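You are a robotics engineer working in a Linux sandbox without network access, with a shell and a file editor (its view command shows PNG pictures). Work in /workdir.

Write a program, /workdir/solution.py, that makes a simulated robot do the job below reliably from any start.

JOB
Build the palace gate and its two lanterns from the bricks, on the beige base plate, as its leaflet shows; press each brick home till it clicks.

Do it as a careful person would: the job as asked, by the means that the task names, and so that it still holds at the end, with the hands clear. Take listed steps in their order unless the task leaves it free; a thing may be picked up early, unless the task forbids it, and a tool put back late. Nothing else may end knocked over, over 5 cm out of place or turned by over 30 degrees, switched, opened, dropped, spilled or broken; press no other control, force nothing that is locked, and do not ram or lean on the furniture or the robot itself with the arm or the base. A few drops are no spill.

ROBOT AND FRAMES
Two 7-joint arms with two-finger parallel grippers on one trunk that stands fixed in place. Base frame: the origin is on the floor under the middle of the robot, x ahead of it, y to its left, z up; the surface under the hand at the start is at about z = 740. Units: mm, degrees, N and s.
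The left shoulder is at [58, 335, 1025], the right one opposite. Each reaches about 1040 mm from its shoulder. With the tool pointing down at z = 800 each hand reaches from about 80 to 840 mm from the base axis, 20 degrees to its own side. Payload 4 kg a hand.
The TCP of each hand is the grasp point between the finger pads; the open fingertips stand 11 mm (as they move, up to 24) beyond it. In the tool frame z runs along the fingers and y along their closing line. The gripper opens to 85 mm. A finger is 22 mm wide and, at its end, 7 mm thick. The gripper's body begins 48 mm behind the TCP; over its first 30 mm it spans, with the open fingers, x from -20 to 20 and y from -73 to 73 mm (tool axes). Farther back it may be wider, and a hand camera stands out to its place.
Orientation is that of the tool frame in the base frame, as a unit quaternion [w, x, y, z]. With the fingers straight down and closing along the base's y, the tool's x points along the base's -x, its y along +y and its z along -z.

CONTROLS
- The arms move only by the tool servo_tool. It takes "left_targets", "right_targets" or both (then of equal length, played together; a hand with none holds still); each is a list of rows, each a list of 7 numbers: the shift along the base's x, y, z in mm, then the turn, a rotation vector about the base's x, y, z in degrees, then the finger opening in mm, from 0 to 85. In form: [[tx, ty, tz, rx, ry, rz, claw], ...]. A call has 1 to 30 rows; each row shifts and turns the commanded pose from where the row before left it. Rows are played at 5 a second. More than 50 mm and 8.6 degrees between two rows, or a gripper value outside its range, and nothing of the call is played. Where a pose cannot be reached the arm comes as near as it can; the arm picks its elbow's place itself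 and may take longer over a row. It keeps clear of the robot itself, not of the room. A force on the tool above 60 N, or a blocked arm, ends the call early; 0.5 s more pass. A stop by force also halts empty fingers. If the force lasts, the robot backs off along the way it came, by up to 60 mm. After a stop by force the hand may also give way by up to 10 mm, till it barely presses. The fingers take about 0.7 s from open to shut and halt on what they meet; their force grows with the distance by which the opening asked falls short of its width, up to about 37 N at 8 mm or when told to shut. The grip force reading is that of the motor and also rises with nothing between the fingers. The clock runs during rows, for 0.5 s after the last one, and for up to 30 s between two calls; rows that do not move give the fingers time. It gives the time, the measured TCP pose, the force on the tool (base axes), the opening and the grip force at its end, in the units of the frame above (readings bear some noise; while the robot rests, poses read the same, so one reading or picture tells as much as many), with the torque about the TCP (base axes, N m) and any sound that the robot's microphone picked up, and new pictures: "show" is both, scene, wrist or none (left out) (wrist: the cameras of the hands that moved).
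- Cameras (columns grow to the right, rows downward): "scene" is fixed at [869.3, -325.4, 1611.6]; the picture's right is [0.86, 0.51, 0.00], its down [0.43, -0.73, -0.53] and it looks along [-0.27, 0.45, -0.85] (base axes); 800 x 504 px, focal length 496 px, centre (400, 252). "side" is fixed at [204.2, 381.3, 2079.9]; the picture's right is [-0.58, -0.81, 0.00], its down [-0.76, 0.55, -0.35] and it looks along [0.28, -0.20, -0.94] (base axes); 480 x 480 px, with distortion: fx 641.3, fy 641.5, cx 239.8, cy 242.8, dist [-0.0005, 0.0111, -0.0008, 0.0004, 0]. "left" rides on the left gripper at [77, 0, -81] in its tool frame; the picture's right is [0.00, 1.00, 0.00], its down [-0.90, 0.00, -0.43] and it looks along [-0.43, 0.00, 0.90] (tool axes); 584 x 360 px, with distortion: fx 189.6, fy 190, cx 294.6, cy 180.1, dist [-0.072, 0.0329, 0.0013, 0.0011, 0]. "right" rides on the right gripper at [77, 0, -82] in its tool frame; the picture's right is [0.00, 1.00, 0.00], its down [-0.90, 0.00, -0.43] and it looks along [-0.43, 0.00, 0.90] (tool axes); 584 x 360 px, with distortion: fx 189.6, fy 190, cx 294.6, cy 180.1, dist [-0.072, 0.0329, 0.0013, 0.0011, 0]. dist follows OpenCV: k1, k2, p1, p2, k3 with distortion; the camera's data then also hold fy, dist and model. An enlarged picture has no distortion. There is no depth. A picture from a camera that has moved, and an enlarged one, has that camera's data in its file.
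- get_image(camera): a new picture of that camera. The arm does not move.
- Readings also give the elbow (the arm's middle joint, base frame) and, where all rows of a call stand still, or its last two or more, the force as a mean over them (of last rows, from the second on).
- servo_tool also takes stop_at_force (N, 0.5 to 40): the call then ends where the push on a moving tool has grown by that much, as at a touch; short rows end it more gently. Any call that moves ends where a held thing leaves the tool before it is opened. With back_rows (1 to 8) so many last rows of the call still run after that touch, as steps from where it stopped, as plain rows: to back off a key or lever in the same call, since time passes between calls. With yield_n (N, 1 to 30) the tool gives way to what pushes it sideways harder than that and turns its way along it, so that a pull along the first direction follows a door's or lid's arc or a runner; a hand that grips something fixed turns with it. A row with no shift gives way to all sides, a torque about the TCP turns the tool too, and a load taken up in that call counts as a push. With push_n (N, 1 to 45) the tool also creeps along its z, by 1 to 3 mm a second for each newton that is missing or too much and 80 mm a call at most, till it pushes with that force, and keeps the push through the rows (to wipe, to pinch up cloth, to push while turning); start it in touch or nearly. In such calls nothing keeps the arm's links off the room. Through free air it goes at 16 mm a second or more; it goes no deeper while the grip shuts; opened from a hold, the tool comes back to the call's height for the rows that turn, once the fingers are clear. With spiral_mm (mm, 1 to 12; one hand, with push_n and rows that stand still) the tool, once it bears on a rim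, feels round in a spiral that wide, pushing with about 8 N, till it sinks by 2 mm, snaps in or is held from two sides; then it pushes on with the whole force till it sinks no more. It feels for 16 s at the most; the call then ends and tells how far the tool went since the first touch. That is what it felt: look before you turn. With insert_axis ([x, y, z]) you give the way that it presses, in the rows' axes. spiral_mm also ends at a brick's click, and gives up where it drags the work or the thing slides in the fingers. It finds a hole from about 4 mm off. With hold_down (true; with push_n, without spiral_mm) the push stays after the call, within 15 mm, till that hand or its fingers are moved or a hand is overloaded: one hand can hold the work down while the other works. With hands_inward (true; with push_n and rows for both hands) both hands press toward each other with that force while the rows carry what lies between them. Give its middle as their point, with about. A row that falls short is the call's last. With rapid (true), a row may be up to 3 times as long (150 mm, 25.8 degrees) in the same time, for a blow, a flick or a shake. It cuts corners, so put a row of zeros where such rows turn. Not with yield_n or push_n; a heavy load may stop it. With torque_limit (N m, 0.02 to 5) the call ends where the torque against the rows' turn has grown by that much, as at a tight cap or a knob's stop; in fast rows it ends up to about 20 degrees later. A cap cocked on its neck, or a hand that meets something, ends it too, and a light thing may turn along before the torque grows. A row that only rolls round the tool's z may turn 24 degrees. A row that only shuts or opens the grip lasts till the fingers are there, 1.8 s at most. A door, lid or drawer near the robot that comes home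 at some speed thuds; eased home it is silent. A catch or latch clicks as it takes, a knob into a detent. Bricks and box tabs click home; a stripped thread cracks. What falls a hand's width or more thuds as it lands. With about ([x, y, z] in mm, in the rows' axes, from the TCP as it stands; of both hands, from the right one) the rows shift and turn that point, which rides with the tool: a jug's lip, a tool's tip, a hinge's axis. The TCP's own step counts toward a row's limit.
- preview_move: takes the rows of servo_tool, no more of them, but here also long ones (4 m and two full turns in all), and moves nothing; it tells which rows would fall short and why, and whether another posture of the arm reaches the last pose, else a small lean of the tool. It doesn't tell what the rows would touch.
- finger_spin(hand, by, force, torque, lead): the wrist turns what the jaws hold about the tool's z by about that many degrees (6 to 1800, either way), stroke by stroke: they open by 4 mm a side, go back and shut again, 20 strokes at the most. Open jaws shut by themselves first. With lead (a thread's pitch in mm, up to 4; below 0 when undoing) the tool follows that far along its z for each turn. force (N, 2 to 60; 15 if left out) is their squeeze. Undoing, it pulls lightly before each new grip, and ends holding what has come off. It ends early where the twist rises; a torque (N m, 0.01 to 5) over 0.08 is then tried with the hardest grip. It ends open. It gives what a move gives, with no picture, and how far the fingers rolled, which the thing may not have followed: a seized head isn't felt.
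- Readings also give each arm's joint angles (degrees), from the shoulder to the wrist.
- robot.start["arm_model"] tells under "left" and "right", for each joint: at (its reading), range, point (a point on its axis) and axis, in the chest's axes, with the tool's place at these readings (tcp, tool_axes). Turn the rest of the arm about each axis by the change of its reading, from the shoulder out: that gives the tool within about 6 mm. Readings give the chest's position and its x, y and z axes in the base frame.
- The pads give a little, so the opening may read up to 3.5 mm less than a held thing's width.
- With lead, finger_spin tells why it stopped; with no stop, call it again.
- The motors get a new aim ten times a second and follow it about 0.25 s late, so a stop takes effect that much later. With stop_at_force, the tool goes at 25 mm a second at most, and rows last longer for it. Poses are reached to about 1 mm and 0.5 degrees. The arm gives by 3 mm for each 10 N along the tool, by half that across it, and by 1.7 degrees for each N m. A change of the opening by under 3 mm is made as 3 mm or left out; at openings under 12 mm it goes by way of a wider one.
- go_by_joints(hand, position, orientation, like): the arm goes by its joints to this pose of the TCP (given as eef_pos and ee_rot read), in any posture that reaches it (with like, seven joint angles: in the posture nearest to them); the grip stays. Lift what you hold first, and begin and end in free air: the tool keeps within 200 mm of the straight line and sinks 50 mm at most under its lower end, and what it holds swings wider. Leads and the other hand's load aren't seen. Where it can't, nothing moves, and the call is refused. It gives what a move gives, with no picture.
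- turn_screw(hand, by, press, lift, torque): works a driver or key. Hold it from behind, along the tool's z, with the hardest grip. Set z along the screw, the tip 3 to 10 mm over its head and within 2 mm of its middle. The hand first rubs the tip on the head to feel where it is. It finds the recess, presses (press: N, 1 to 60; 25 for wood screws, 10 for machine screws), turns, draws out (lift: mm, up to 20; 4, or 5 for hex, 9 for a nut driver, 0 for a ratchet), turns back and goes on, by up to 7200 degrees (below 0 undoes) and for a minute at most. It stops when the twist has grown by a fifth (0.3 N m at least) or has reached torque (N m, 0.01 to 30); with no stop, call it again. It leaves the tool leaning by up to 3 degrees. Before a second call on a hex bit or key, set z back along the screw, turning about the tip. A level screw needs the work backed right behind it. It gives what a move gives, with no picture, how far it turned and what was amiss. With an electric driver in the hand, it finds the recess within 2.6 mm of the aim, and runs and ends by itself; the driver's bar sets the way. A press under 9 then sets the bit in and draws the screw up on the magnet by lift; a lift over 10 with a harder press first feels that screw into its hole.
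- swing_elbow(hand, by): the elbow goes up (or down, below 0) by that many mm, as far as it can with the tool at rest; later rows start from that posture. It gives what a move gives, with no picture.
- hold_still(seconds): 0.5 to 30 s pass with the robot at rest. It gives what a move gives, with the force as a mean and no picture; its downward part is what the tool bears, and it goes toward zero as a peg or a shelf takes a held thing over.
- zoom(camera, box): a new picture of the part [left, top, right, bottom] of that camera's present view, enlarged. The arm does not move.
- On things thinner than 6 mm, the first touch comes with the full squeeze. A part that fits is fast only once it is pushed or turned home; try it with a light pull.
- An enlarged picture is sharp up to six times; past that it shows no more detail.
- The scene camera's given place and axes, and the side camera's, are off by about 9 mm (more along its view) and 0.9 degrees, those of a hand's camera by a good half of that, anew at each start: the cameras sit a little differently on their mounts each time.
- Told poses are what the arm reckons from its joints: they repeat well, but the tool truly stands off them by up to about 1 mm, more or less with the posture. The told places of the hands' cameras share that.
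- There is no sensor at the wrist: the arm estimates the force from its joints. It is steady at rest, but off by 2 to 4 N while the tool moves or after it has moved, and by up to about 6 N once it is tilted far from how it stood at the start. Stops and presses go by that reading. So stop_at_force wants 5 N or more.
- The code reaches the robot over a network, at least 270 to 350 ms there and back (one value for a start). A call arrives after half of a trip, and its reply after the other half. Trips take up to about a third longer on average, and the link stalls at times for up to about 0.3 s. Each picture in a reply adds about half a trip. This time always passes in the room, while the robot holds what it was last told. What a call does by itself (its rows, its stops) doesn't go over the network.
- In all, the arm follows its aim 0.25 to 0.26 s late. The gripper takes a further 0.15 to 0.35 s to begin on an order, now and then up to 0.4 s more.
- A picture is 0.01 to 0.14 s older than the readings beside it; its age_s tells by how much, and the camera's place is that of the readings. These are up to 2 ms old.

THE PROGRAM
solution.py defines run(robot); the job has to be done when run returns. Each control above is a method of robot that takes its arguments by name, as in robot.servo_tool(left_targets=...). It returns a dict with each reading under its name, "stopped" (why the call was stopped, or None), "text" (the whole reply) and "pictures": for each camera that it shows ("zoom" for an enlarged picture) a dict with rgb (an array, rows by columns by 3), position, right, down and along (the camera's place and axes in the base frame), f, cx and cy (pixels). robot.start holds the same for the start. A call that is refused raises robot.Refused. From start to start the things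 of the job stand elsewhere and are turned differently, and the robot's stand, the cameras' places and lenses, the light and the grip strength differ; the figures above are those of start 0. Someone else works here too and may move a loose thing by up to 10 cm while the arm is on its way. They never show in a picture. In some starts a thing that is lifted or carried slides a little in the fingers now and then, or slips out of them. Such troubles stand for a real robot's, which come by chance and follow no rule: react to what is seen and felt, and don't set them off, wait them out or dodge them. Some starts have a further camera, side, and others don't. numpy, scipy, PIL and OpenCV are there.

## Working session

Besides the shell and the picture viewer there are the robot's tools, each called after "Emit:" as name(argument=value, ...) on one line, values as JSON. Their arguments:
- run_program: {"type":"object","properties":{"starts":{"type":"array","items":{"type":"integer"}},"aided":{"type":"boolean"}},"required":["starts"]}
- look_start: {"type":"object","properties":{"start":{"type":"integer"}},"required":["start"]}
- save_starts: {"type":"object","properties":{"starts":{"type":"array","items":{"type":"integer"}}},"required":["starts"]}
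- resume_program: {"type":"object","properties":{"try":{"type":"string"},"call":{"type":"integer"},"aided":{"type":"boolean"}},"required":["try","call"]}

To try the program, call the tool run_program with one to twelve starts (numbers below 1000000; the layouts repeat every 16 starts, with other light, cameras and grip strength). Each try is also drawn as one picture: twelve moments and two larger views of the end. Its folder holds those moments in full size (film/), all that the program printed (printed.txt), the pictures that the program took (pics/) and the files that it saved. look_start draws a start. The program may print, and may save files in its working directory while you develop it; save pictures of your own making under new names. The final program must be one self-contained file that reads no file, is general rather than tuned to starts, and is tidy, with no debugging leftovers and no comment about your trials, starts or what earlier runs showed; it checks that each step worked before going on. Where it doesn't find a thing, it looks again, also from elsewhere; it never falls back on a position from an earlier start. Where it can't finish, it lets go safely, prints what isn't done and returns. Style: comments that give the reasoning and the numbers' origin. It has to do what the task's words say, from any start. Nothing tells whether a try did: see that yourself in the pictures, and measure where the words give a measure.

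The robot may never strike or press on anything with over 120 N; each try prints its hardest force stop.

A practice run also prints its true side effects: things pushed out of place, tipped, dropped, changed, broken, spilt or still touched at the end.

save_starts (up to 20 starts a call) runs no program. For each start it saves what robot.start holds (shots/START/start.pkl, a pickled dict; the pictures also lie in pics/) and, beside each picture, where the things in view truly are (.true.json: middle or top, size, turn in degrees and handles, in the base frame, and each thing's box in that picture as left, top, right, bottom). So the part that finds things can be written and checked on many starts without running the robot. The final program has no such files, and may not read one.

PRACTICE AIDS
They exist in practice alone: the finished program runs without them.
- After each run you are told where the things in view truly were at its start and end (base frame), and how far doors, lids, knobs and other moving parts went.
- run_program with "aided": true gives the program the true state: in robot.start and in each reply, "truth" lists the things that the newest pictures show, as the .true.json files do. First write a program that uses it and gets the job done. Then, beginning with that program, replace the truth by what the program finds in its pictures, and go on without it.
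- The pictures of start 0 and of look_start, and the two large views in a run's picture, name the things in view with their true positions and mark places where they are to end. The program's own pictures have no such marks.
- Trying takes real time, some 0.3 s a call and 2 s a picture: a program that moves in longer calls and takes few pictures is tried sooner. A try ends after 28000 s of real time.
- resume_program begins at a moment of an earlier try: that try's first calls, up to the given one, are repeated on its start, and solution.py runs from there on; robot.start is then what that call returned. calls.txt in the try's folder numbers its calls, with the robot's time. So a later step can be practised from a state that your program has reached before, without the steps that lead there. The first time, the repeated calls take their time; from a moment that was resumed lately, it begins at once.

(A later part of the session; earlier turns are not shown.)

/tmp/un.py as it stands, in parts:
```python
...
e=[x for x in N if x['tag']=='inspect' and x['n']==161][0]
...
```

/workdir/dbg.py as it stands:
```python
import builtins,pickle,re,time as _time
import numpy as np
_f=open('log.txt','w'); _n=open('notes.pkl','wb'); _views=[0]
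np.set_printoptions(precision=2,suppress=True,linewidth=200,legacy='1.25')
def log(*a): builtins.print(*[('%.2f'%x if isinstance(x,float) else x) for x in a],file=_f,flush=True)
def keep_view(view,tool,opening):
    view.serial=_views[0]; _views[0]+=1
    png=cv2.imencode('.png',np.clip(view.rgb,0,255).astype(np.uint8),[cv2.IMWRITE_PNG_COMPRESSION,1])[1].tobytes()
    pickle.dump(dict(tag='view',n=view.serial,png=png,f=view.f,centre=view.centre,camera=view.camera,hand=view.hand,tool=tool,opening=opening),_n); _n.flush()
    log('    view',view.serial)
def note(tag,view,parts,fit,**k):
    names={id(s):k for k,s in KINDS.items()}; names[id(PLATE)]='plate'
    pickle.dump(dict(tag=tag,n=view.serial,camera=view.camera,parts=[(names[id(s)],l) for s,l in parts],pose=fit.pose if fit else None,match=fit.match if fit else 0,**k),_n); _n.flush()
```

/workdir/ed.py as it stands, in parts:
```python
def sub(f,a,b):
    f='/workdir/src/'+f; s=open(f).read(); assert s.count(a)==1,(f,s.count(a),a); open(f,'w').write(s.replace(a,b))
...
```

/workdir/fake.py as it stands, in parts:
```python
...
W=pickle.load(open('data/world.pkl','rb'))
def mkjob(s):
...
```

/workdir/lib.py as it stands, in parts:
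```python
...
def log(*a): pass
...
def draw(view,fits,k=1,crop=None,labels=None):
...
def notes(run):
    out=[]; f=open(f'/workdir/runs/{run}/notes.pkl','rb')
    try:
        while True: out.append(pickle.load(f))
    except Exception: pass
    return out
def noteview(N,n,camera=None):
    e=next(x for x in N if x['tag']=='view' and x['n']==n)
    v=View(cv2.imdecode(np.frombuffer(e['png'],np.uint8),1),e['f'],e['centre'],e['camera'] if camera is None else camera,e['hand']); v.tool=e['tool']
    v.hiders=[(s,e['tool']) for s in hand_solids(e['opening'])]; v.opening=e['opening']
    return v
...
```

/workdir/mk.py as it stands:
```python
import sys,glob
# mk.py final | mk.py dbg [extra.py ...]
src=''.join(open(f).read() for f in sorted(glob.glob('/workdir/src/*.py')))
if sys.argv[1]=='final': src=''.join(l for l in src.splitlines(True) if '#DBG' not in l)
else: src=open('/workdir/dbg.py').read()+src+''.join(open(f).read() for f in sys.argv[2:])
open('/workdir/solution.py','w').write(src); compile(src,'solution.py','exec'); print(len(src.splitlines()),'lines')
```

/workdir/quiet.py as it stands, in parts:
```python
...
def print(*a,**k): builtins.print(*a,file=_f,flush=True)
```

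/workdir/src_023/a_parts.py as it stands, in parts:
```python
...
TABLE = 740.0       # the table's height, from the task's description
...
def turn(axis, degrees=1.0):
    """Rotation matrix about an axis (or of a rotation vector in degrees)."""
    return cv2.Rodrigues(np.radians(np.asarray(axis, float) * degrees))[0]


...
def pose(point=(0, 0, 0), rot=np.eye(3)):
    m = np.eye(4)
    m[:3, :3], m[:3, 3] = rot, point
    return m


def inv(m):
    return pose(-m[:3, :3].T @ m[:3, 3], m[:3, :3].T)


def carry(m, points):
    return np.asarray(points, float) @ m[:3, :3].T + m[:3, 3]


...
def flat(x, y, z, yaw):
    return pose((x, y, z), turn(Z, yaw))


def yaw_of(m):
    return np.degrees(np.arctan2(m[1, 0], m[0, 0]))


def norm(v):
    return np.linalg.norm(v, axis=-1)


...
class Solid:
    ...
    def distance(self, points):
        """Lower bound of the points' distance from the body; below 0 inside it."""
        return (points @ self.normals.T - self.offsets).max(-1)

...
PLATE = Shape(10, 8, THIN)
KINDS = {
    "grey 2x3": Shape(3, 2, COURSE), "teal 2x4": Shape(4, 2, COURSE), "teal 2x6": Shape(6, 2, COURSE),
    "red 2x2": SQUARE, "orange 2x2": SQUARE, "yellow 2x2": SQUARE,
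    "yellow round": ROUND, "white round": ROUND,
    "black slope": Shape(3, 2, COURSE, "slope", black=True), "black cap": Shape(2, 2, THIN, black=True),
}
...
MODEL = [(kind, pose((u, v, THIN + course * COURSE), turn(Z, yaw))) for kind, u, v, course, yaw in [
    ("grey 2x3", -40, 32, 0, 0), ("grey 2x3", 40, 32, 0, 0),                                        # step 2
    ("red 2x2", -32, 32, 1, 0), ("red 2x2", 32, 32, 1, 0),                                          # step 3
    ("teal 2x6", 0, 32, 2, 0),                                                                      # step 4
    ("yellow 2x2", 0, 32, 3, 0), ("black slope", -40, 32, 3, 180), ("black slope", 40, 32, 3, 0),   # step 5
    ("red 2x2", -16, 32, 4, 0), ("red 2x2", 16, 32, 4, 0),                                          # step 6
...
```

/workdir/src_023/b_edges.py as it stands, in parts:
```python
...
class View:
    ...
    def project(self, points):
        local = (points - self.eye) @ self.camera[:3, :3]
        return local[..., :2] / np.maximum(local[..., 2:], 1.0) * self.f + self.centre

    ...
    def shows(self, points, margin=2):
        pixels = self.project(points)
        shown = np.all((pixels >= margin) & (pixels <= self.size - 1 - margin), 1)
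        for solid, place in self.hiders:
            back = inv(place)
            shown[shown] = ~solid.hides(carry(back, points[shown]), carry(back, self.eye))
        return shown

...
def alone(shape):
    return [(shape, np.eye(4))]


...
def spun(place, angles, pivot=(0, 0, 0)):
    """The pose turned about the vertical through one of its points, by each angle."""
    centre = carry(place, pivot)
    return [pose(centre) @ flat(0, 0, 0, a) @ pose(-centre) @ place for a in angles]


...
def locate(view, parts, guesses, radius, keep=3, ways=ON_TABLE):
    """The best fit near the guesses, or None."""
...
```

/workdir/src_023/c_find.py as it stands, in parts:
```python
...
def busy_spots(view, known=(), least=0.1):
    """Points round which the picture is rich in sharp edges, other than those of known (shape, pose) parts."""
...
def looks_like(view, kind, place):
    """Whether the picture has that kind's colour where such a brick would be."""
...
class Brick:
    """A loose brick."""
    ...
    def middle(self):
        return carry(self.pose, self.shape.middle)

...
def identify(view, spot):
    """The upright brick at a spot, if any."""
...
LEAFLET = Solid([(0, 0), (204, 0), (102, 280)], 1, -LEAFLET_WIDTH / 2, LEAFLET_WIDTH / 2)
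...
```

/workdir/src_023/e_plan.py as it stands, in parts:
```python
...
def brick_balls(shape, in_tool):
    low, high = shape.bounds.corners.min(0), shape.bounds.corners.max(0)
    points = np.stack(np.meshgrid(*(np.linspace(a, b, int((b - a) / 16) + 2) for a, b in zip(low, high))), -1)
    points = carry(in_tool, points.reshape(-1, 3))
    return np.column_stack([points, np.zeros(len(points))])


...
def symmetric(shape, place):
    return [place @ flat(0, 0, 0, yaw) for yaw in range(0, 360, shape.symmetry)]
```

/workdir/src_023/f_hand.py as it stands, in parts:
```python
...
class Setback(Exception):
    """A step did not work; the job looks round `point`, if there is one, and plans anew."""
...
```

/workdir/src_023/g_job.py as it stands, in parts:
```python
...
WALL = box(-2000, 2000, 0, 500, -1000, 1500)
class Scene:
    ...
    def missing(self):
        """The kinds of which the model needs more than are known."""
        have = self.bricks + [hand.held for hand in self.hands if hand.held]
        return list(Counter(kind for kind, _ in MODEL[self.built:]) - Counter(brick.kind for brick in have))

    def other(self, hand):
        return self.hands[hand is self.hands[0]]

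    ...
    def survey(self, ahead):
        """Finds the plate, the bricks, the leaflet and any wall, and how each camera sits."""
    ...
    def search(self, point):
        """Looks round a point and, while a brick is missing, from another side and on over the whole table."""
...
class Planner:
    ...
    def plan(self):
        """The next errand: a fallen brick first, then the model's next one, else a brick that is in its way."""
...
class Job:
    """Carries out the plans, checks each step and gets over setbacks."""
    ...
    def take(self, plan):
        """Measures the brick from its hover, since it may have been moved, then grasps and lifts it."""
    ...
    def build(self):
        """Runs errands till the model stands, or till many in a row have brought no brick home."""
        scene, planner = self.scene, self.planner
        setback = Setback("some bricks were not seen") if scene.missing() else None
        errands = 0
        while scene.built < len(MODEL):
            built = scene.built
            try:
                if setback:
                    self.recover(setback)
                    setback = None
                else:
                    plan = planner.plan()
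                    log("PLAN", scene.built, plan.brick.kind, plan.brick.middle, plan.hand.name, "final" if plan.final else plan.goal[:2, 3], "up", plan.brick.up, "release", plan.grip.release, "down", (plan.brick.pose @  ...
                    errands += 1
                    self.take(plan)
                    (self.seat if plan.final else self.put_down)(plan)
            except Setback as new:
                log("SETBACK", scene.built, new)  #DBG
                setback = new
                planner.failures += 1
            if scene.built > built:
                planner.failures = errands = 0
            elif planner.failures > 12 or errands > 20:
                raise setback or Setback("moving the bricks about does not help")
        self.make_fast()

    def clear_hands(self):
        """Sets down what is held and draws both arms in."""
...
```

```bash
cd /workdir && sed -n 200,262p src/c_find.py; cat > /tmp/s240.py <<'EOF'
from lib import *
N=notes('023_start240')
ims=[]
for n in range(8):
    v=noteview(N,n)
    if v.size[0]<800: continue
    p=np.array([551,-230,745.])
    if not v.shows(p[None])[0]: continue
    for spot in busy_spots(v):
        if norm((spot-p)[:2])<45:
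            b=identify(v,spot); print(n,spot.round(),b and (b.kind,b.middle.round(),round(b.quality,2)))
            for kind in ('black slope','black cap'):
                shape=KINDS[kind]; angles = np.arange(0, shape.symmetry, np.degrees(4 / shape.radius)); pivot = shape.studs.mean(0) * (0.5, 0, 0)
                fit = locate(v, alone(shape), spun(flat(spot[0] - pivot[0], spot[1], TABLE, 0), angles, pivot), 0.7 * shape.half[0] + 7, keep=2)
                print('   ',kind,'%.2f %.1f %.2f'%(fit.match,fit.evidence,fit.share),fit.pose[:3,3].round(),looks_like(v,kind,fit.pose))
                u,w=v.project(p).astype(int); ims.append(draw(v,[fit],4,(max(u-50,0),max(w-40,0),max(u-50,0)+100,max(w-40,0)+80)))
cv2.imwrite('v/t.png',np.hstack([cv2.copyMakeBorder(i,0,320-i.shape[0],0,0,0) for i in ims[:4]]))
EOF
./py /tmp/s240.py
```

```text
    names = (colour,) if colour in HUES else ("plain", "yellow", None)
    spots = [spot for spot in spots if colour_name(view, spot + disc(12), spot + circle(24) * 45)[0] in names]
    best = None
    for leaning, count in ((False, 12), (True, 3)):     # the search through all tilts takes seconds a spot
        for spot in spots[:count]:
            best = strongest(filter(None, [best, fit_fallen(view, spot, kind, known, leaning)]))
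        if best and best.match > 0.68:
            break
        if best:
            spots.insert(0, carry(best.pose, KINDS[kind].middle))
    return best


def settle(view, shape, fit, known):
    """Frees a fit in all ways; but a brick that fits about as well flat on the bare table lies there."""
    parts = alone(shape)
    free = refine(view, parts, refine(view, parts, fit.pose, FREE).pose, FREE, 1.0)
    place = shape.settled(free.pose)
    point = view.on_level(view.project(carry(free.pose, shape.middle)), carry(place, shape.middle)[2])
    level = refine(view, parts, shape.lying(place[:3, :3], point))
    corners = carry(level.pose, shape.hull) + 2 * Z
    clear = all(other.body.distance(carry(inv(at), corners)).min() > -1.5 for other, at in known)
    return level if clear and level.match > free.match - 0.08 else free


def distinct(bricks):
    """Of bricks that overlap, the best seen."""
    kept = []
    for brick in sorted(bricks, key=lambda b: -b.quality):
        if all(min(k.distance(brick.middle), brick.distance(k.middle)) > 8 for k in kept):
            kept.append(brick)
    return kept


# A map of the table in the base frame, as far as the arms reach.
CELL = 3.0
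MAP = np.mgrid[200:1100:CELL, -750:750:CELL].transpose(1, 2, 0)


def from_above(view, z):
    """The picture laid on the map at a level, and where it shows anything."""
    points = np.dstack([MAP, np.full(MAP.shape[:2], z)])
    shown = view.shows(points.reshape(-1, 3), 4).reshape(MAP.shape[:2])
    smooth = cv2.GaussianBlur(np.float32(view.rgb), (0, 0), 1.2)
    return view.sample(smooth, view.project(points)), shown


def beige_patches(views):
    """(x, y, yaw) of the beige patches that are large enough to be the plate, the largest first."""
    mask = np.zeros(MAP.shape[:2], np.uint8)
    for view in views:
        rgb, shown = from_above(view, TABLE + THIN + 2)
        hue, depth, _ = cv2.split(cv2.cvtColor(rgb, cv2.COLOR_RGB2HSV))
        mask |= shown & (hue > 30) & (hue < 62) & (depth > 0.16) & (depth < 0.6)
    mask = cv2.morphologyEx(mask, cv2.MORPH_CLOSE, np.ones((3, 3)))
    mask = cv2.morphologyEx(mask, cv2.MORPH_OPEN, cv2.getStructuringElement(cv2.MORPH_ELLIPSE, (7, 7)))
    patches = []
    outlines = cv2.findContours(mask, cv2.RETR_EXTERNAL, cv2.CHAIN_APPROX_SIMPLE)[0]
    for outline in sorted(outlines, key=cv2.contourArea, reverse=True):
        if cv2.contourArea(outline) * CELL ** 2 > 0.2 * 4 * np.prod(PLATE.half):
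            centre, sides, angle = cv2.minAreaRect(np.float32(MAP[outline[:, 0, 1], outline[:, 0, 0]]))
            patches.append((*centre, angle + 90 * (sides[0] < sides[1])))
    return patches
3 [ 563. -227.  753.] None
    black slope 0.37 3.3 1.00 [ 556. -235.  740.] True
    black cap 0.40 7.0 1.00 [ 550. -232.  740.] True
```

View /workdir/v/t.png

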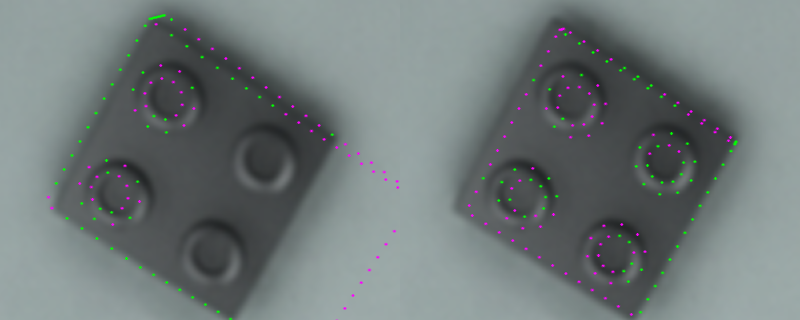

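```bash
cd /workdir && grep "^mount" runs/023_start240/log.txt; grep -h "^mount" runs/02[123]_*/log.txt | awk '{print $0}' | sed 's/\[ */[/g' | awk -F'[][]' '{print $2}' | awk '{for(i=1;i<=3;i++){a[i]+=$i*$i; if($i*$i>m[i])m[i]=$i*$i}; n++} END{for(i=1;i<=3;i++)printf "rms %.1f max %.1f; ",sqrt(a[i]/n),sqrt(m[i]); print n}'; cat > /tmp/s240.py <<'EOF'
from lib import *
import re
N=notes('023_start240')
l=[l for l in open('runs/023_start240/log.txt') if l.startswith('mount right')][0]
a,b=[np.array(x.split(),float) for x in re.findall(r'\[([^\]]*)\]',l)[:2]]
M=pose(a,turn(b))
ims=[]
for n in range(8):
    v=noteview(N,n)
    if v.size[0]<800 or v.hand!='right': continue
    v.camera=v.camera@M
    p=np.array([553,-232,745.])
    if not v.shows(p[None])[0]: continue
    for spot in busy_spots(v):
        if norm((spot-p)[:2])<45:
            b=identify(v,spot); print(n,spot.round(),b and (b.kind,b.middle.round(),round(b.quality,2)))
            for kind in ('black slope','black cap'):
                shape=KINDS[kind]; angles = np.arange(0, shape.symmetry, np.degrees(4 / shape.radius)); pivot = shape.studs.mean(0) * (0.5, 0, 0)
                fit = locate(v, alone(shape), spun(flat(spot[0] - pivot[0], spot[1], TABLE, 0), angles, pivot), 0.7 * shape.half[0] + 7, keep=2)
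                print('   ',kind,'%.2f %.1f %.2f'%(fit.match,fit.evidence,fit.share),fit.pose[:3,3].round(),looks_like(v,kind,fit.pose))
                u,w=v.project(p).astype(int); ims.append(draw(v,[fit],4,(max(u-50,0),max(w-45,0),max(u-50,0)+100,max(w-45,0)+90)))
cv2.imwrite('v/t.png',np.hstack([cv2.copyMakeBorder(i,0,360-i.shape[0],0,0,0) for i in ims[:4]]))
EOF
./py /tmp/s240.py
```

```text
mount right [ 4.04 -4.88 19.04] [ 0.37 -0.56  0.59] [576.46  76.8 ] 168.87 [0.87, 0.86, 0.83, 0.9]
mount left [-8.94  6.86  1.71] [-0.07  0.2   0.12] [576.34  75.46] 169.29 [0.92, 0.92, 0.95, 0.97]
rms 3.2 max 8.9; rms 3.4 max 8.4; rms 6.8 max 19.0; 72
3 [ 568. -228.  753.] ('black slope', array([ 549., -225.,  750.]), 0.47)
    black slope 0.47 18.4 1.00 [ 549. -225.  740.] True
    black cap 0.45 16.2 1.00 [ 554. -230.  740.] True
```

View /workdir/v/t.png

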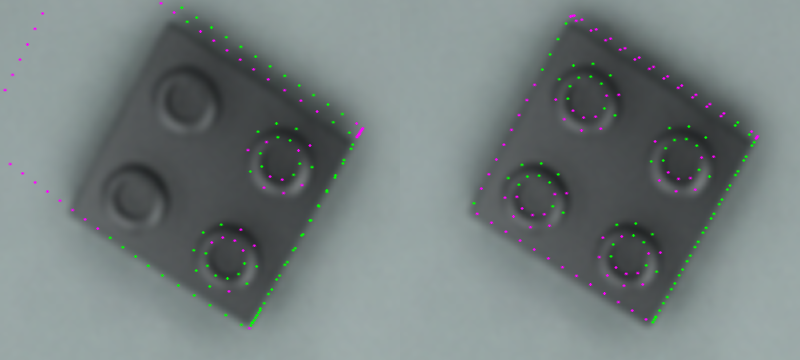

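```bash
cd /workdir && cat > /tmp/near.py <<'EOF'
import glob,re
for f in sorted(glob.glob('runs/02[0123]_*/log.txt')):
    L=[l for l in open(f) if not l.startswith('  ')]
    for i,l in enumerate(L):
        if l.startswith('NEAR') and 'True' in l:
            m=re.search(r'array\(\[([^\]]*)\]\), array\(\[([^\]]*)\]\), ([\d.e-]+), ([\d.e-]+), True',l)
            s=next((x for x in L[i:] if x.startswith('sight '+l[5:12])),'')
            print(f[5:17].ljust(13),l[5:l.index('[')].ljust(13),'z %.0f'%float(m.group(1).split(',')[2]),'up',re.sub(' ','',m.group(2)).ljust(18),'%.2f %4.0f'%(float(m.group(3)),float(m.group(4))),'sight',re.search(r"'([\d.]+)'",s).group(1) if "'" in s else None)
EOF
./py /tmp/near.py
```

```text
020_start0/l  red 2x2       z 754 up -0.,-0.,-1.        0.87   86 sight 0.93
020_start0/l  black slope   z 754 up -0.26,0.67,-0.69   0.85   97 sight 0.88
020_start0/l  red 2x2       z 754 up -0.,0.,-1.         0.86   74 sight 0.87
020_start0/l  red 2x2       z 756 up 1.,-0.,-0.         0.76   50 sight 0.79
020_start0/l  white round   z 756 up 0.97,0.26,0.       0.61   21 sight 0.76
020_start0/l  orange 2x2    z 756 up 1.,-0.,0.          0.75   60 sight 0.87
020_start1/l  black slope   z 750 up 0.,0.,1.           0.73   60 sight 0.68
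020_start1/l  teal 2x4      z 754 up 0.,0.,-1.          0.93  147 sight 0.88
020_start1/l  teal 2x4      z 754 up 0.,-0.,-1.         0.91  153 sight 0.87
020_start1/l  white round   z 756 up 0.5,0.87,-0.       0.50   16 sight 0.61
020_start1/l  white round   z 754 up 0.,0.,-1.          0.92   56 sight 0.83
020_start11/  orange 2x2    z 754 up 0.,0.,-1.          0.89   78 sight 0.88
020_start11/  black cap     z 798 up -0.01,0.01,1.      0.71   61 sight 0.82
020_start12/  black slope   z 747 up -0.43,-0.,-0.9     0.78   93 sight 0.78
020_start12/  red 2x2       z 754 up 0.,0.35,0.94       0.83   83 sight 0.69
020_start12/  black slope   z 750 up 0.,-0.,1.          0.79   66 sight 0.76
020_start12/  black slope   z 761 up 0.01,0.,1.         0.72   58 sight None
020_start15/  red 2x2       z 754 up 0.,0.,-1.          0.90   92 sight 0.86
020_start15/  red 2x2       z 756 up 1.,0.,0.           0.81   53 sight 0.85
020_start15/  black slope   z 760 up 0.,-0.01,1.        0.73   52 sight 0.85
020_start15/  yellow round  z 755 up 0.76,0.65,0.02     0.77   35 sight 0.73
020_start15/  orange 2x2    z 756 up 1.,-0.,0.          0.70   36 sight 0.75
020_start2/l  red 2x2       z 754 up -0.,-0.,-1.        0.88   88 sight 0.84
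020_start2/l  black slope   z 747 up -0.43,0.,-0.9      0.78   94 sight 0.75
020_start2/l  yellow round  z 755 up 0.99,-0.11,0.01    0.67   27 sight 0.61
020_start2/l  white round   z 756 up 0.97,0.26,0.       0.60   34 sight 0.71
020_start3/l  teal 2x4      z 761 up 0.15,0.64,0.75     0.69  100 sight 0.83
020_start5/l  red 2x2       z 768 up 0.43,-0.15,0.89    0.81   80 sight 0.83
020_start5/l  red 2x2       z 754 up -0.,0.,-1.         0.88   88 sight 0.82
020_start5/l  yellow round  z 754 up 0.,0.,-1.          0.80   45 sight 0.87
020_start5/l  orange 2x2    z 760 up 0.,0.,1.           0.79   81 sight 0.74
020_start5/l  black cap     z 743 up 0.,-0.,1.          0.71   60 sight None
020_start7/l  grey 2x3      z 760 up -0.,0.01,1.        0.67   77 sight 0.81
020_start7/l  red 2x2       z 754 up 0.,0.,-1.          0.92   94 sight 0.91
020_start9/l  black slope   z 761 up 0.,0.02,1.         0.71   51 sight 0.70
020_start9/l  red 2x2       z 754 up 0.,-0.,-1.         0.89   89 sight 0.85
020_start9/l  teal 2x4      z 760 up -0.,0.01,1.        0.84  136 sight 0.84
020_start9/l  yellow round  z 754 up -0.,0.,-1.         0.77   43 sight 0.86
021_start219  white round   z 760 up -0.01,-0.,1.       0.83   63 sight 0.79
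022_start220  black slope   z 750 up 0.,0.,1.           0.71   56 sight 0.84
022_start221  black slope   z 750 up -0.,-0.,1.         0.78   67 sight 0.67
022_start223  grey 2x3      z 757 up -0.34,-0.,0.94     0.76   84 sight 0.72
022_start224  black slope   z 750 up 0.,0.,1.           0.62   43 sight 0.60
022_start229  grey 2x3      z 760 up -0.01,0.01,1.      0.87  110 sight 0.85
023_start240  black cap     z 777 up 0.99,-0.01,0.1     0.52   14 sight 0.38
023_start240  black cap     z 753 up 0.12,0.95,-0.28    0.51   16 sight 0.21
```

```bash
cd /workdir && ./py - <<'EOF'
from ed import *
sub('g_job.py','''    def other(self, hand):
''','''    def strike_doubtful(self):
        """Strikes off the worst seen brick of a kind that is too many, and gives its place; None if there is none."""
        surplus = Counter(brick.kind for brick in self.bricks) - Counter(kind for kind, _ in MODEL[self.built:])
        worst = min((b for b in self.bricks if b.kind in surplus), key=lambda brick: brick.quality, default=None)
        if worst is None:
            return None
        self.bricks.remove(worst)
        return worst.middle

    def other(self, hand):
''')
sub('g_job.py','''        setback = Setback("some bricks were not seen") if scene.missing() else None
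''','''        # From afar a black cap may pass for a slope, so the search for a missing brick begins at a surplus one.
        setback = Setback("some bricks were not seen", scene.strike_doubtful()) if scene.missing() else None
''')
EOF
for r in 023_start235 023_start236 022_start228; do echo == $r; grep -n -B9 -A9 "pop" runs/$r/log.txt | grep -v view | sed 's/ T \[[^]]*\]//' | cut -c1-190 | head -36; done
```

```text
== 023_start235
657-   P 12 2.6 [0.71 1.63 9.52] 0
658-    r 811.90 [674.7 -94.6 889.4] F [-1.18 -0.4  19.92] op 31.70 41.90 sw 4 
659-   P 19 2.7 [-1.18 -0.4  19.92] 0
660-    r 813.60 [674.6 -94.7 889.3] F [-1.   -0.06 26.13] op 31.70 41.70 sw 4 
661-   P 25 2.8 [-1.   -0.06 26.13] 0
662-    r 815.20 [674.5 -94.5 889.2] F [ 0.1  -0.25 32.33] op 31.70 41.90 sw 4 {'heard': 'click'}
663-   P 32 2.9 [ 0.1  -0.25 32.33] 1
664-    r 816.70 [674.7 -94.5 889.3] F [-0.64 -0.03  4.79] op 31.70 42.60 sw 4 
665-PUSHED 12 black slope clicks 1 grip 42.60
666:    r 818.20 [675.2 -95.2 887.4] F [-1.01  0.82  2.02] op 42.50 0.10 sw 4 {'heard': 'pop'}
667-    r 819.50 [674.9 -95.4 918.2] F [-0.4 -1.2 -0.6] op 42.50 0.10 sw 4 
669-seat 0.88 0.81 [ 0.64 -0.07 -0.35] [-0.05  0.05 -0.04]
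670-INSPECT 12 black slope 0.82 gap 0.54 [0.11 0.02 0.  ] True
671-    r 822.50 [675.2 -95.5 917.3] F [-0.14  0.08 -0.37] op 0.00 32.60 sw 4 
672-    r 823.60 [672.6 -89.4 919.1] F [-2.3  1.4 -0.6] op 0.00 32.40 sw 4 
673-    r 826.80 [672.7 -89.6 909.2] F [-1.1  0.9  0.3] op 0.00 32.30 sw 4 {'stopped': "stopped in row 11 (right hand): the force on the tool changed by as much as was asked; the commanded p
674-    r 828.40 [672.9 -89.5 908.8] F [-0.61  0.81 10.9 ] op 0.00 32.20 sw 4 
675-   P 12 0.4 [-0.61  0.81 10.9 ] 0
== 023_start236
398-held 0.70 [-1.55  0.33 28.71] d [-0.07  0.01  0.07] [ 0.02  0.07 -0.22]
400-seat 0.81 0.52 [-0.14  1.51  0.19] [ 0.   -0.01  0.36]
401-LANDED 8 2.40 moved [-1.05  0.13 -3.37] miss [ 0.17  0.04 -3.09] [ 0.05 -0.04 -0.03]
402-    l 477.10 [642.4  13.5 852.3] F [ 1.96 -2.26  9.46] op 31.70 37.10 sw 3 {'heard': 'click'}
403-   P 12 2.9 [ 1.96 -2.26  9.46] 1
404-    l 478.60 [642.2  13.6 852.3] F [ 0.93 -2.31  4.24] op 31.70 37.80 sw 3 
405-PUSHED 8 red 2x2 clicks 1 grip 37.80
406:    l 480.10 [641.8  13.8 850.2] F [ 0.15 -1.04  2.31] op 41.50 0.10 sw 3 {'heard': 'pop'}
407-    l 481.40 [641.9  14.8 880.9] F [ 0.4 -0.9 -1.5] op 41.50 0.00 sw 3 
409-seat 0.78 0.65 [-0.27 -0.32  0.31] [-0.02  0.02 -0.05]
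410-INSPECT 8 red 2x2 0.72 gap -0.09 [-0.32  0.07 -0.  ] True
411-    l 484.10 [641.7  14.5 880.1] F [ 0.29 -0.77 -1.44] op 0.00 19.40 sw 3 
412-    l 485.20 [641.8  14.4 881.3] F [ 0.5 -0.4 -1.9] op 0.00 19.20 sw 3 
413-    l 487.90 [641.9  14.4 871.7] F [-0.3 -0.5  3.5] op 0.00 19.50 sw 3 {'stopped': "stopped in row 9 (left hand): the force on the tool changed by as much as was asked; the commanded pos
414-    l 489.60 [641.9  14.4 871.4] F [-0.11 -1.16 13.05] op 0.00 27.60 sw 3 
415-   P 12 0.3 [-0.11 -1.16 13.05] 0
--
788-held 0.56 [-0.14  0.07 27.29] d [ 0.58 -0.01 -0.18] [0.06 0.19 0.11]
790-seat 0.62 0.20 [ 0.48 -0.85  0.35] [-0.07 -0.06 -0.03]
791-LANDED 17 2.40 moved [-0.42  0.77 -2.25] miss [-0.55 -0.04 -2.49] [ 0.32 -0.14 -0.01]
792-    l 942.50 [725.9  86.4 792.8] F [ 0.57 -1.09 11.13] op 31.70 37.60 sw 4 
793-   P 12 2.9 [ 0.57 -1.09 11.13] 0
794-    l 944.10 [725.9  86.4 792.8] F [-0.77 -0.1  20.35] op 31.70 37.90 sw 4 {'heard': 'click'}
795-   P 19 2.9 [-0.77 -0.1  20.35] 1
796:    l 945.60 [725.9  86.3 792.9] F [ 0.14 -0.53  4.53] op 31.70 37.60 sw 4 {'heard': 'pop'}
797-PUSHED 17 orange 2x2 clicks 0 grip 37.60
799-held 0.60 [ 0.14  0.6  27.19] d [ 0.29  0.53 -0.1 ] [ 0.12 -0.29 -0.  ]
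801-seat 0.61 0.19 [ 0.29 -0.14  0.42] [-0.06 -0.06  0.01]
802-AFTER [-0.45  0.44  0.29]
803-    l 948.50 [725.9  86.3 790.4] F [ 0.08 -0.22  2.45] op 41.30 0.00 sw 4 
804-    l 949.90 [725.7  86.2 820.7] F [ 0.2 -0.5 -1.1] op 41.30 0.00 sw 4 
== 022_start228
281-held 0.67 [-0.6   0.04 27.03] d [ 0.28  0.41 -0.42] [ 0.07 -0.24  0.01]
283-seat 0.83 0.63 [-0.94  0.83 -0.33] [0.01 0.05 0.15]
284-LANDED 5 2.40 moved [ 0.6   0.48 -3.03] miss [ 0.15  0.05 -3.5 ] [-0.14 -0.19 -0.08]
285-    l 349.30 [664.9  37.7 831.1] F [-0.27 -2.79 10.75] op 31.70 19.90 sw 5 {'heard': 'click'}
286-   P 12 3.1 [-0.27 -2.79 10.75] 1
287-    l 350.70 [664.9  37.8 831.1] F [-1.63 -1.98  3.74] op 31.70 19.80 sw 5 
288-PUSHED 5 yellow 2x2 clicks 1 grip 19.80
289:    l 352.20 [665.   37.1 828.6] F [-1.08 -1.54  1.73] op 41.60 0.10 sw 5 {'heard': 'pop'}
290-    l 353.40 [664.5  37.4 858.6] F [-1.  -0.8  0.8] op 41.60 0.00 sw 6 
292-seat 0.83 0.70 [ 0.04 -0.03 -0.11] [0.   0.08 0.02]
293-INSPECT 5 yellow 2x2 0.75 gap 0.11 [-0.01 -0.33  0.  ] True
294-    l 356.40 [664.6  37.8 858.9] F [-0.89 -0.95  0.25] op 0.00 14.90 sw 6 
295-    l 357.40 [665.7  37.8 861. ] F [-1.6  0.5  0.7] op 0.00 14.70 sw 6 
296-    l 360.70 [665.4  37.8 851.1] F [-0.6 -2.   0.8] op 0.00 14.30 sw 6 {'stopped': "stopped in row 12 (left hand): the force on the tool changed by as much as was asked; the commanded po
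297-    l 362.40 [665.6  37.6 850.9] F [-3.05 -0.07 12.69] op 0.00 9.60 sw 6 
298-   P 12 0.2 [-3.05 -0.07 12.69] 0
```

```bash
cd /workdir && cat > exp_227.py <<'EOF'

def run(robot):
    job = Job(robot); scene = job.scene
    scene.survey(590)
    want = carry(flat(528, 78, TABLE, 0), (22, 46, 0))
    scene.plate = min(symmetric(PLATE, scene.plate), key=lambda p: norm(carry(p, MODEL[0][1][:3, 3])[:2] - want[:2]))
    log("first seat", carry(scene.plate, MODEL[0][1][:3, 3]))
    job.origin = scene.plate[:3, 3]; scene.built = 1; scene.hands[0].clicks = 1
    seat = job.seat
    def short(plan):
        seat(plan)
        if scene.built >= 2: raise KeyboardInterrupt
    job.seat = short
    try: job.build()
    except KeyboardInterrupt: pass
    except Setback as e: print("gave up", e)
    job.clear_hands(); print(scene.built)
EOF
python3 mk.py dbg exp_227.py
```

```text
2296 lines
```

Emit:
resume_program(try="022_start227", call=101)

```text
start 227: the program crashed; ended at 218 s after 0 calls; force stops 0; side effects: none; picture: runs/024_start227/film.png
truly, at the start (base frame, mm): beige base plate middle [527.0, 78.0, 745.0], turned 103.0 degrees; grey two-by-three brick middle [479.0, -53.0, 752.0], turned 176.0 degrees; grey two-by-three brick middle [782.0, 397.0, 752.0], turned -129.0 degrees; red two-by-two brick middle [412.0, -73.0, 752.0], turned -85.0 degrees; red two-by-two brick middle [557.0, -138.0, 752.0], turned -96.0 degrees; teal two-by-six brick middle [521.0, 416.0, 752.0], turned 74.0 degrees; black two-by-three sloped brick middle [659.0, -78.0, 752.0], turned -178.0 degrees; yellow two-by-two brick middle [461.0, -160.0, 752.0], turned -110.0 degrees; black two-by-three sloped brick middle [444.0, 356.0, 752.0], turned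 98.0 degrees; red two-by-two brick middle [389.0, 255.0, 752.0], turned 72.0 degrees; red two-by-two brick middle [590.0, -200.0, 752.0], turned -89.0 degrees; teal two-by-four brick middle [466.0, 280.0, 752.0], turned -77.0 degrees; black two-by-three sloped brick middle [400.0, 162.0, 752.0], turned -64.0 degrees; black two-by-three sloped brick middle [677.0, 298.0, 752.0], turned -93.0 degrees; yellow round brick middle [667.0, 75.0, 752.0], turned -96.0 degrees; white round brick middle [317.0, 352.0, 752.0], turned -30.0 degrees
truly, at the end (base frame, mm): beige base plate middle [527.0, 78.0, 745.0], turned 102.0 degrees; grey two-by-three brick middle [550.0, 124.0, 758.0], turned -78.0 degrees; grey two-by-three brick middle [833.0, 402.0, 752.0], turned -131.0 degrees; red two-by-two brick middle [412.0, -73.0, 752.0], turned -85.0 degrees; red two-by-two brick middle [557.0, -138.0, 752.0], turned -96.0 degrees; teal two-by-six brick middle [521.0, 416.0, 752.0], turned 74.0 degrees; black two-by-three sloped brick middle [659.0, -78.0, 752.0], turned -178.0 degrees; yellow two-by-two brick middle [461.0, -160.0, 752.0], turned -110.0 degrees; black two-by-three sloped brick middle [444.0, 356.0, 752.0], turned 98.0 degrees; red two-by-two brick middle [389.0, 255.0, 752.0], turned 72.0 degrees; red two-by-two brick middle [590.0, -200.0, 752.0], turned -89.0 degrees; teal two-by-four brick middle [466.0, 280.0, 752.0], turned -77.0 degrees; black two-by-three sloped brick middle [400.0, 162.0, 752.0], turned -64.0 degrees; black two-by-three sloped brick middle [677.0, 298.0, 752.0], turned -93.0 degrees; yellow round brick middle [667.0, 75.0, 752.0], turned -96.0 degrees; white round brick middle [317.0, 352.0, 752.0], turned -30.0 degrees
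Traceback (most recent call last):
  File "solution.py", line 2282, in run
    job = Job(robot); scene = job.scene
  File "solution.py", line 1981, in __init__
    self.scene = Scene(robot)
                 ~~~~~^^^^^^^
  File "solution.py", line 1538, in __init__
    self.hands = [Hand(robot, "left"), Hand(robot, "right")]
                  ~~~~^^^^^^^^^^^^^^^
  File "solution.py", line 1324, in __init__
    self.lens = start["pictures"][name]
                ~~~~~~~~~~~~~~~~~^^^^^^
KeyError: 'left'
```

```bash
cd /workdir && sed -i 's/^    job = Job(robot); scene = job.scene/    robot.start["pictures"] = {n: robot.get_image(camera=n)["pictures"][n] for n in ("left", "right")}\n    job = Job(robot); scene = job.scene/' exp_227.py && python3 mk.py dbg exp_227.py
```

```text
2297 lines
```

Emit:
resume_program(try="022_start227", call=101)

```text
start 227: the program ran to its end; ended at 427 s after 106 calls; force stops 0; side effects: none; picture: runs/025_start227/film.png
truly, at the start (base frame, mm): beige base plate middle [527.0, 78.0, 745.0], turned 103.0 degrees; grey two-by-three brick middle [479.0, -53.0, 752.0], turned 176.0 degrees; grey two-by-three brick middle [782.0, 397.0, 752.0], turned -129.0 degrees; red two-by-two brick middle [412.0, -73.0, 752.0], turned -85.0 degrees; red two-by-two brick middle [557.0, -138.0, 752.0], turned -96.0 degrees; teal two-by-six brick middle [521.0, 416.0, 752.0], turned 74.0 degrees; black two-by-three sloped brick middle [659.0, -78.0, 752.0], turned -178.0 degrees; yellow two-by-two brick middle [461.0, -160.0, 752.0], turned -110.0 degrees; black two-by-three sloped brick middle [444.0, 356.0, 752.0], turned 98.0 degrees; red two-by-two brick middle [389.0, 255.0, 752.0], turned 72.0 degrees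; red two-by-two brick middle [590.0, -200.0, 752.0], turned -89.0 degrees; teal two-by-four brick middle [466.0, 280.0, 752.0], turned -77.0 degrees; black two-by-three sloped brick middle [400.0, 162.0, 752.0], turned -64.0 degrees; black two-by-three sloped brick middle [677.0, 298.0, 752.0], turned -93.0 degrees; yellow round brick middle [667.0, 75.0, 752.0], turned -96.0 degrees; white round brick middle [317.0, 352.0, 752.0], turned -30.0 degrees
truly, at the end (base frame, mm): beige base plate middle [528.0, 78.0, 745.0], turned 102.0 degrees; grey two-by-three brick middle [550.0, 124.0, 758.0], turned -78.0 degrees; grey two-by-three brick middle [567.0, 46.0, 758.0], turned -78.0 degrees; red two-by-two brick middle [412.0, -73.0, 752.0], turned -85.0 degrees; red two-by-two brick middle [557.0, -138.0, 752.0], turned -96.0 degrees; teal two-by-six brick middle [521.0, 416.0, 752.0], turned 74.0 degrees; black two-by-three sloped brick middle [659.0, -78.0, 752.0], turned -178.0 degrees; yellow two-by-two brick middle [461.0, -160.0, 752.0], turned -110.0 degrees; black two-by-three sloped brick middle [444.0, 356.0, 752.0], turned 98.0 degrees; red two-by-two brick middle [389.0, 255.0, 752.0], turned 72.0 degrees; red two-by-two brick middle [590.0, -200.0, 752.0], turned -89.0 degrees; teal two-by-four brick middle [466.0, 280.0, 752.0], turned -77.0 degrees; black two-by-three sloped brick middle [400.0, 162.0, 752.0], turned -64.0 degrees; black two-by-three sloped brick middle [677.0, 298.0, 752.0], turned -93.0 degrees; yellow round brick middle [667.0, 75.0, 752.0], turned -96.0 degrees; white round brick middle [317.0, 352.0, 752.0], turned -30.0 degrees
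2
```

```bash
cd /workdir && awk '/^survey/{p=1} p' runs/025_start227/log.txt | grep -v view | sed 's/ T \[[^]]*\]//' | cut -c1-190 | head -40
```

```text
survey [528.5  77.8] 102.56 [(array([764., 147.]), -8.0), (array([599., 498.]), -1.0)] 19 ['grey 2x3']
first seat [551.04 123.8  746.4 ]
PLAN 1 grey 2x3 [834.52 403.21 749.6 ] left [725. 384.] up [0. 0. 1.] release [0. 0. 1.] down [ 0.24 -0.01 -0.97] w 32 cost 48
    l 318.10 [542.8 105.1 890.2] F [-1.14  0.91  0.98] op 53.10 0.10 sw 3 
travel left [[543.0, 105.0, 945.0], [813.0, 413.0, 945.0], [832.0, 415.0, 810.0]]  
    l 319.70 [542.6 105.  944.6] F [-0.9 -0.1  2.9] op 53.10 0.10 sw 3 
    l 323.20 [813.3 413.3 945.2] F [-1.1  0.4  2.4] op 53.10 0.00 sw 8 
    l 325.00 [831.  415.7 809.6] F [-0.3 -0.6  2.3] op 53.10 0.10 sw 5 
sight grey 2x3 ('0.79', array([-0.11, -0.21,  0.  ]), array([ 0.  ,  0.  , -0.03]))
    l 328.00 [838.  410.6 772.8] F [-0.8  2.3  1.4] op 53.10 0.10 sw 5 
    l 330.20 [838.3 410.8 773.3] F [-0.78  2.22  1.67] op 33.30 24.70 sw 5 
    l 331.80 [831.9 415.  810.6] F [-0.7 -0.3  1.9] op 33.30 24.40 sw 5 
held 0.75 [12.57  2.03 31.56] d [-0.53 -1.43 -0.04] [-0.03 -0.71 -0.54]
travel left [[831.0, 415.0, 875.0], [720.0, 396.0, 875.0], [720.0, 396.0, 810.0]]  
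    l 334.10 [831.6 415.6 874.3] F [-1.7  0.4  0.8] op 33.30 24.80 sw 10 
    l 337.10 [720.  396.4 874.8] F [-2.9 -1.6  1.5] op 33.30 24.30 sw 4 
    l 338.60 [719.9 395.4 809.7] F [-0.9  0.9 -0.2] op 33.30 24.90 sw 1 
held 0.73 [12.31  2.51 31.38] d [-0.26  0.47 -0.18] [-0.14 -0.07  0.01]
    l 341.50 [726.1 394.1 775.6] F [-0.8  0.9  2.8] op 33.30 25.00 sw 2 
    l 343.80 [725.9 394.2 773.1] F [-1.6 -0.3  3.5] op 33.30 24.70 sw 2 {'stopped': "stopped in row 7 (left hand): the force on the tool changed by as much as was asked; the commanded pose n
    l 345.70 [726.  394.2 773.1] F [-1.47 -0.25  3.39] op 52.80 0.10 sw 2 
    l 347.10 [719.6 397.9 810.3] F [-0.7  0.9  1.4] op 52.80 0.10 sw 2 
PLAN 1 grey 2x3 [725.18 385.14 749.6 ] left final up [ 0. -0.  1.] release [0. 0. 1.] down [ 0.  0. -1.] w 32 cost 9
    l 348.70 [719.7 398.  810.1] F [-0.36  1.03  1.42] op 47.70 0.00 sw 2 
travel left [[725.0, 385.0, 808.0]]  
    l 351.20 [725.5 384.9 807.4] F [-1.5  2.1  1.8] op 48.00 0.00 sw 2 
sight grey 2x3 ('0.80', array([ 0.17, -0.7 ,  0.  ]), array([-0.  ,  0.  ,  0.21]))
    l 354.10 [724.8 384.2 769.1] F [-1.4  0.7  2. ] op 48.00 0.20 sw 3 
    l 356.30 [725.  384.3 769.9] F [-1.58  0.95  2.2 ] op 31.70 24.90 sw 2 
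    l 357.90 [725.  384.3 807.8] F [-1.3  1.9  0.3] op 31.70 24.70 sw 3 
held 0.70 [-0.87 -0.1  29.87] d [-0.42 -0.1  -0.03] [ 0.18 -0.87 -0.34]
travel left [[569.0, 45.0, 806.0]]  
    l 362.10 [648.6 145.  806.9] F [-0.5 -0.5  3.1] op 0.00 19.30 sw 2 {'stopped': 'stopped (left hand): the held thing left the tool; the commanded pose is now the measured one', 'stopped (
SETBACK 1 the grey 2x3 slipped out
    l 363.40 [650.5 149.3 837.2] F [-1.1  0.6  1.2] op 0.00 18.60 sw 2 
travel left [[650.0, 149.0, 960.0], [641.0, 121.0, 960.0]]  
    l 365.40 [650.7 149.2 960.3] F [-1.9 -0.5  2.1] op 0.00 18.90 sw 3 
    l 374.90 [641.2 120.6 959.5] F [-0.7 -0.1  2.8] op 0.00 19.00 sw 2 
    l 376.90 [641.1 120.7 959.5] F [-0.73 -0.14  2.77] op 85.10 0.10 sw 2 
ROUND plate 0.79 0.94 [528.55  77.97] found [('grey 2x3', array([674.32, 192.96, 749.6 ]), 0.916747776815069)] missing []
```

```bash
cd /workdir; python3 mk.py dbg >/dev/null; cat > fuzz.py <<'EOF'
from fake import *
if sys.argv[1]=='stats':
    for s in range(16):
        w=W[s]; pts=carry(w['plate'],PLATE.body.corners)
        B=[Brick(k,p) for k,p,q in w['bricks']]; M=np.array([b.middle for b in B])
        hull=lambda b:carry(b.pose,b.shape.hull)
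        gaps=[min(o.distance(hull(b)).min() for o in B if o is not b) for b in B]
        print(s,'plate',w['plate'][:2,3].round(),'leaf',w['leaflet'][:2,3].round(),'%.0f'%yaw_of(w['leaflet']),'gap %.0f'%LEAFLET.distance(carry(inv(w['leaflet']),pts)).min(),'wall',None if w['wall'] is None else w['wall'][1,3].round(),'x',M[:,0].min().round(),M[:,0].max().round(),'y',M[:,1].min().round(),M[:,1].max().round(),'bgap %.0f'%min(gaps),'pgap %.0f'%min(PLATE.body.distance(carry(inv(w['plate']),hull(b))).min() for b in B),'lgap %.0f'%min(LEAFLET.distance(carry(inv(w['leaflet']),hull(b))).min() for b in B),'wgap',None if w['wall'] is None else round(min(WALL.distance(carry(inv(w['wall']),hull(b))).min() for b in B)))
EOF
./py fuzz.py stats
```

```text
0 plate [574.  77.] leaf [881. 183.] 13 gap 211 wall 543.0 x 427.0 766.0 y -238.0 499.0 bgap 19 pgap 23 lgap 57 wgap 24
1 plate [694. -35.] leaf [884. 123.] 14 gap 113 wall 495.0 x 450.0 789.0 y -295.0 443.0 bgap 20 pgap 36 lgap 44 wgap 26
2 plate [607.  16.] leaf [857.  54.] 3 gap 160 wall 498.0 x 438.0 776.0 y -312.0 427.0 bgap 13 pgap 20 lgap 57 wgap 51
3 plate [527.  78.] leaf [761. 141.] -8 gap 127 wall 495.0 x 318.0 783.0 y -263.0 450.0 bgap 22 pgap 21 lgap 17 wgap 29
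4 plate [659.  66.] leaf [884.  87.] -16 gap 107 wall 498.0 x 435.0 784.0 y -317.0 422.0 bgap 18 pgap 52 lgap 86 wgap 27
5 plate [636. 104.] leaf [869. 225.] 2 gap 139 wall 546.0 x 431.0 803.0 y -227.0 449.0 bgap 16 pgap 33 lgap 42 wgap 45
6 plate [544.  28.] leaf [881.  60.] -4 gap 217 wall 495.0 x 430.0 798.0 y -337.0 414.0 bgap 23 pgap 31 lgap 68 wgap 33
7 plate [658. -19.] leaf [887. 159.] -10 gap 91 wall 495.0 x 426.0 770.0 y -334.0 442.0 bgap 16 pgap 27 lgap 113 wgap 28
8 plate [589. 139.] leaf [806. 237.] -2 gap 117 wall None x 382.0 740.0 y -261.0 518.0 bgap 22 pgap 16 lgap 40 wgap None
9 plate [596.  88.] leaf [875. 165.] -8 gap 167 wall 498.0 x 441.0 859.0 y -286.0 456.0 bgap 15 pgap 30 lgap 31 wgap 27
10 plate [590. -10.] leaf [761. 108.] 5 gap 83 wall 495.0 x 362.0 701.0 y -388.0 420.0 bgap 22 pgap 47 lgap 28 wgap 31
11 plate [638. -80.] leaf [788. 189.] -7 gap 59 wall 543.0 x 325.0 751.0 y -229.0 485.0 bgap 22 pgap 22 lgap 59 wgap 30
12 plate [676.  27.] leaf [827. -15.] 10 gap 55 wall 495.0 x 393.0 805.0 y -308.0 442.0 bgap 22 pgap 29 lgap 61 wgap 33
13 plate [561.  64.] leaf [845.  72.] -16 gap 159 wall 546.0 x 386.0 785.0 y -222.0 458.0 bgap 19 pgap 31 lgap 31 wgap 38
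14 plate [526. 146.] leaf [752. -57.] 17 gap 88 wall 543.0 x 337.0 698.0 y -337.0 483.0 bgap 20 pgap 36 lgap 82 wgap 46
15 plate [547.   5.] leaf [890. 135.] -7 gap 211 wall 495.0 x 464.0 813.0 y -374.0 417.0 bgap 19 pgap 48 lgap 65 wgap 27
```

```bash
cd /workdir && cat >> fuzz.py <<'EOF'
else:
  import fake
  for s in range(int(sys.argv[1]),int(sys.argv[2])):
    rng=np.random.default_rng(s); U=rng.uniform
    while True:
        plate=flat(U(515,705),U(-90,155),TABLE,U(0,360)); leaf=flat(U(750,890),U(-60,240),TABLE,U(-18,18)); wall=flat(600,rng.choice([495,545]),TABLE,0)
        if LEAFLET.distance(carry(inv(leaf),carry(plate,PLATE.body.corners))).min()>50 and WALL.distance(carry(inv(wall),carry(leaf,LEAFLET.corners))).min()>30: break
    B=[]; x0=min(leaf[0,3]-440,450)
    for kind,_ in MODEL:
        while True:
            b=Brick(kind,flat(U(x0,x0+420),U(-380,520),TABLE,U(0,360))); pts=brick_balls(b.shape,b.pose)[:,:3]
            if (min(norm(b.middle[:2]-(60,y)) for y in (330,-330))<800 and all(o.distance(pts).min()>14 for o in B) and PLATE.body.distance(carry(inv(plate),pts)).min()>17
                and LEAFLET.distance(carry(inv(leaf),pts)).min()>20 and carry(inv(leaf),b.middle)[0]<(60 if abs(carry(inv(leaf),b.middle)[1])>210 else 0) and WALL.distance(carry(inv(wall),pts)).min()>24): break
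        B.append(b)
    fake.W={0:dict(plate=plate,leaflet=leaf,wall=wall,bricks=[(b.kind,b.pose,1) for b in B])}
    t=time.time(); out=[]
    try:
        r,j=mkjob(0); c=j.scene; fails=0
        while c.built<20:
            try: p=j.planner.plan()
            except Setback as e:
                fails+=1; j.planner.failures+=1
                if fails>4: raise
                continue
            r.width=p.grip.width; n=c.built
            out.append((p.hand.name[0].upper() if p.final else '['+p.hand.name[0]+']'))
            j.take(p); (j.seat if p.final else j.put_down)(p)
            if c.built>n: j.planner.failures=0
            if len(out)>60: raise Setback('long')
        j.clear_hands(); res='ok'
    except Setback as e: res='SETBACK %d %s %s'%(c.built,e,e.point is not None and e.point.round())
    print(s,'plate',plate[:2,3].round(),'%.0f'%yaw_of(plate),'leaf',leaf[:2,3].round(),'%.0f'%yaw_of(leaf),'wall',wall[1,3],len(out),'fails',fails,res,flush=True)
EOF
(timeout 570 ./py fuzz.py 0 24 > /tmp/f1.txt 2>&1 &) ; timeout 570 ./py fuzz.py 24 48 > /tmp/f2.txt 2>&1; sleep 5; cat /tmp/f1.txt /tmp/f2.txt
```

```text
0 plate [636. -24.] 15 leaf [752. 184.] 15 wall 545.0 22 fails 0 ok
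1 plate [612. 143.] 52 leaf [883.  34.] -3 wall 495.0 21 fails 0 ok
2 plate [565. -17.] -67 leaf [763. 120.] 8 wall 545.0 20 fails 0 ok
3 plate [531. -32.] -72 leaf [832. -32.] -2 wall 545.0 20 fails 0 ok
4 plate [548. 124.] -164 leaf [876.  83.] -3 wall 545.0 22 fails 0 ok
5 plate [524. -78.] -0 leaf [841.  10.] -2 wall 495.0 23 fails 0 ok
6 plate [617.  -6.] 133 leaf [802. 236.] 5 wall 495.0 20 fails 0 ok
7 plate [600.  34.] -161 leaf [889. 178.] 4 wall 495.0 23 fails 0 ok
8 plate [577. 152.] 115 leaf [860. 201.] -4 wall 545.0 22 fails 0 ok
9 plate [680. -20.] -143 leaf [859. 155.] 15 wall 545.0 24 fails 0 ok
10 plate [675.  14.] -16 leaf [866.  41.] 3 wall 545.0 22 fails 0 ok
11 plate [539.  32.] -143 leaf [754. -16.] 15 wall 545.0 20 fails 0 ok
12 plate [563. 142.] 68 leaf [775.  45.] -10 wall 545.0 21 fails 0 ok
24 plate [578.   9.] -153 leaf [821. 109.] 3 wall 545.0 21 fails 0 ok
25 plate [546. -90.] 78 leaf [802. -59.] -11 wall 495.0 21 fails 0 ok
26 plate [608. -33.] 24 leaf [850. 184.] 2 wall 545.0 20 fails 0 ok
27 plate [648. -13.] 44 leaf [795. 219.] 10 wall 545.0 23 fails 0 ok
28 plate [696.  40.] -77 leaf [796. 185.] 11 wall 545.0 22 fails 0 ok
29 plate [525.  34.] -173 leaf [787. -21.] -17 wall 495.0 20 fails 0 ok
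30 plate [560.  15.] 33 leaf [833. 175.] 13 wall 495.0 21 fails 0 ok
31 plate [555.  14.] 37 leaf [790.  31.] -17 wall 545.0 21 fails 0 ok
32 plate [545.  50.] 136 leaf [795. 146.] 17 wall 545.0 20 fails 0 ok
33 plate [599.  49.] -33 leaf [786. 117.] -5 wall 545.0 20 fails 0 ok
34 plate [516. 124.] 87 leaf [841.  85.] 10 wall 495.0 21 fails 0 ok
35 plate [579.  22.] -23 leaf [883. -31.] -18 wall 495.0 20 fails 0 ok
36 plate [549.   8.] -38 leaf [806. 145.] 0 wall 545.0 21 fails 0 ok
37 plate [649.  72.] 25 leaf [848.  36.] -2 wall 545.0 20 fails 0 ok
```

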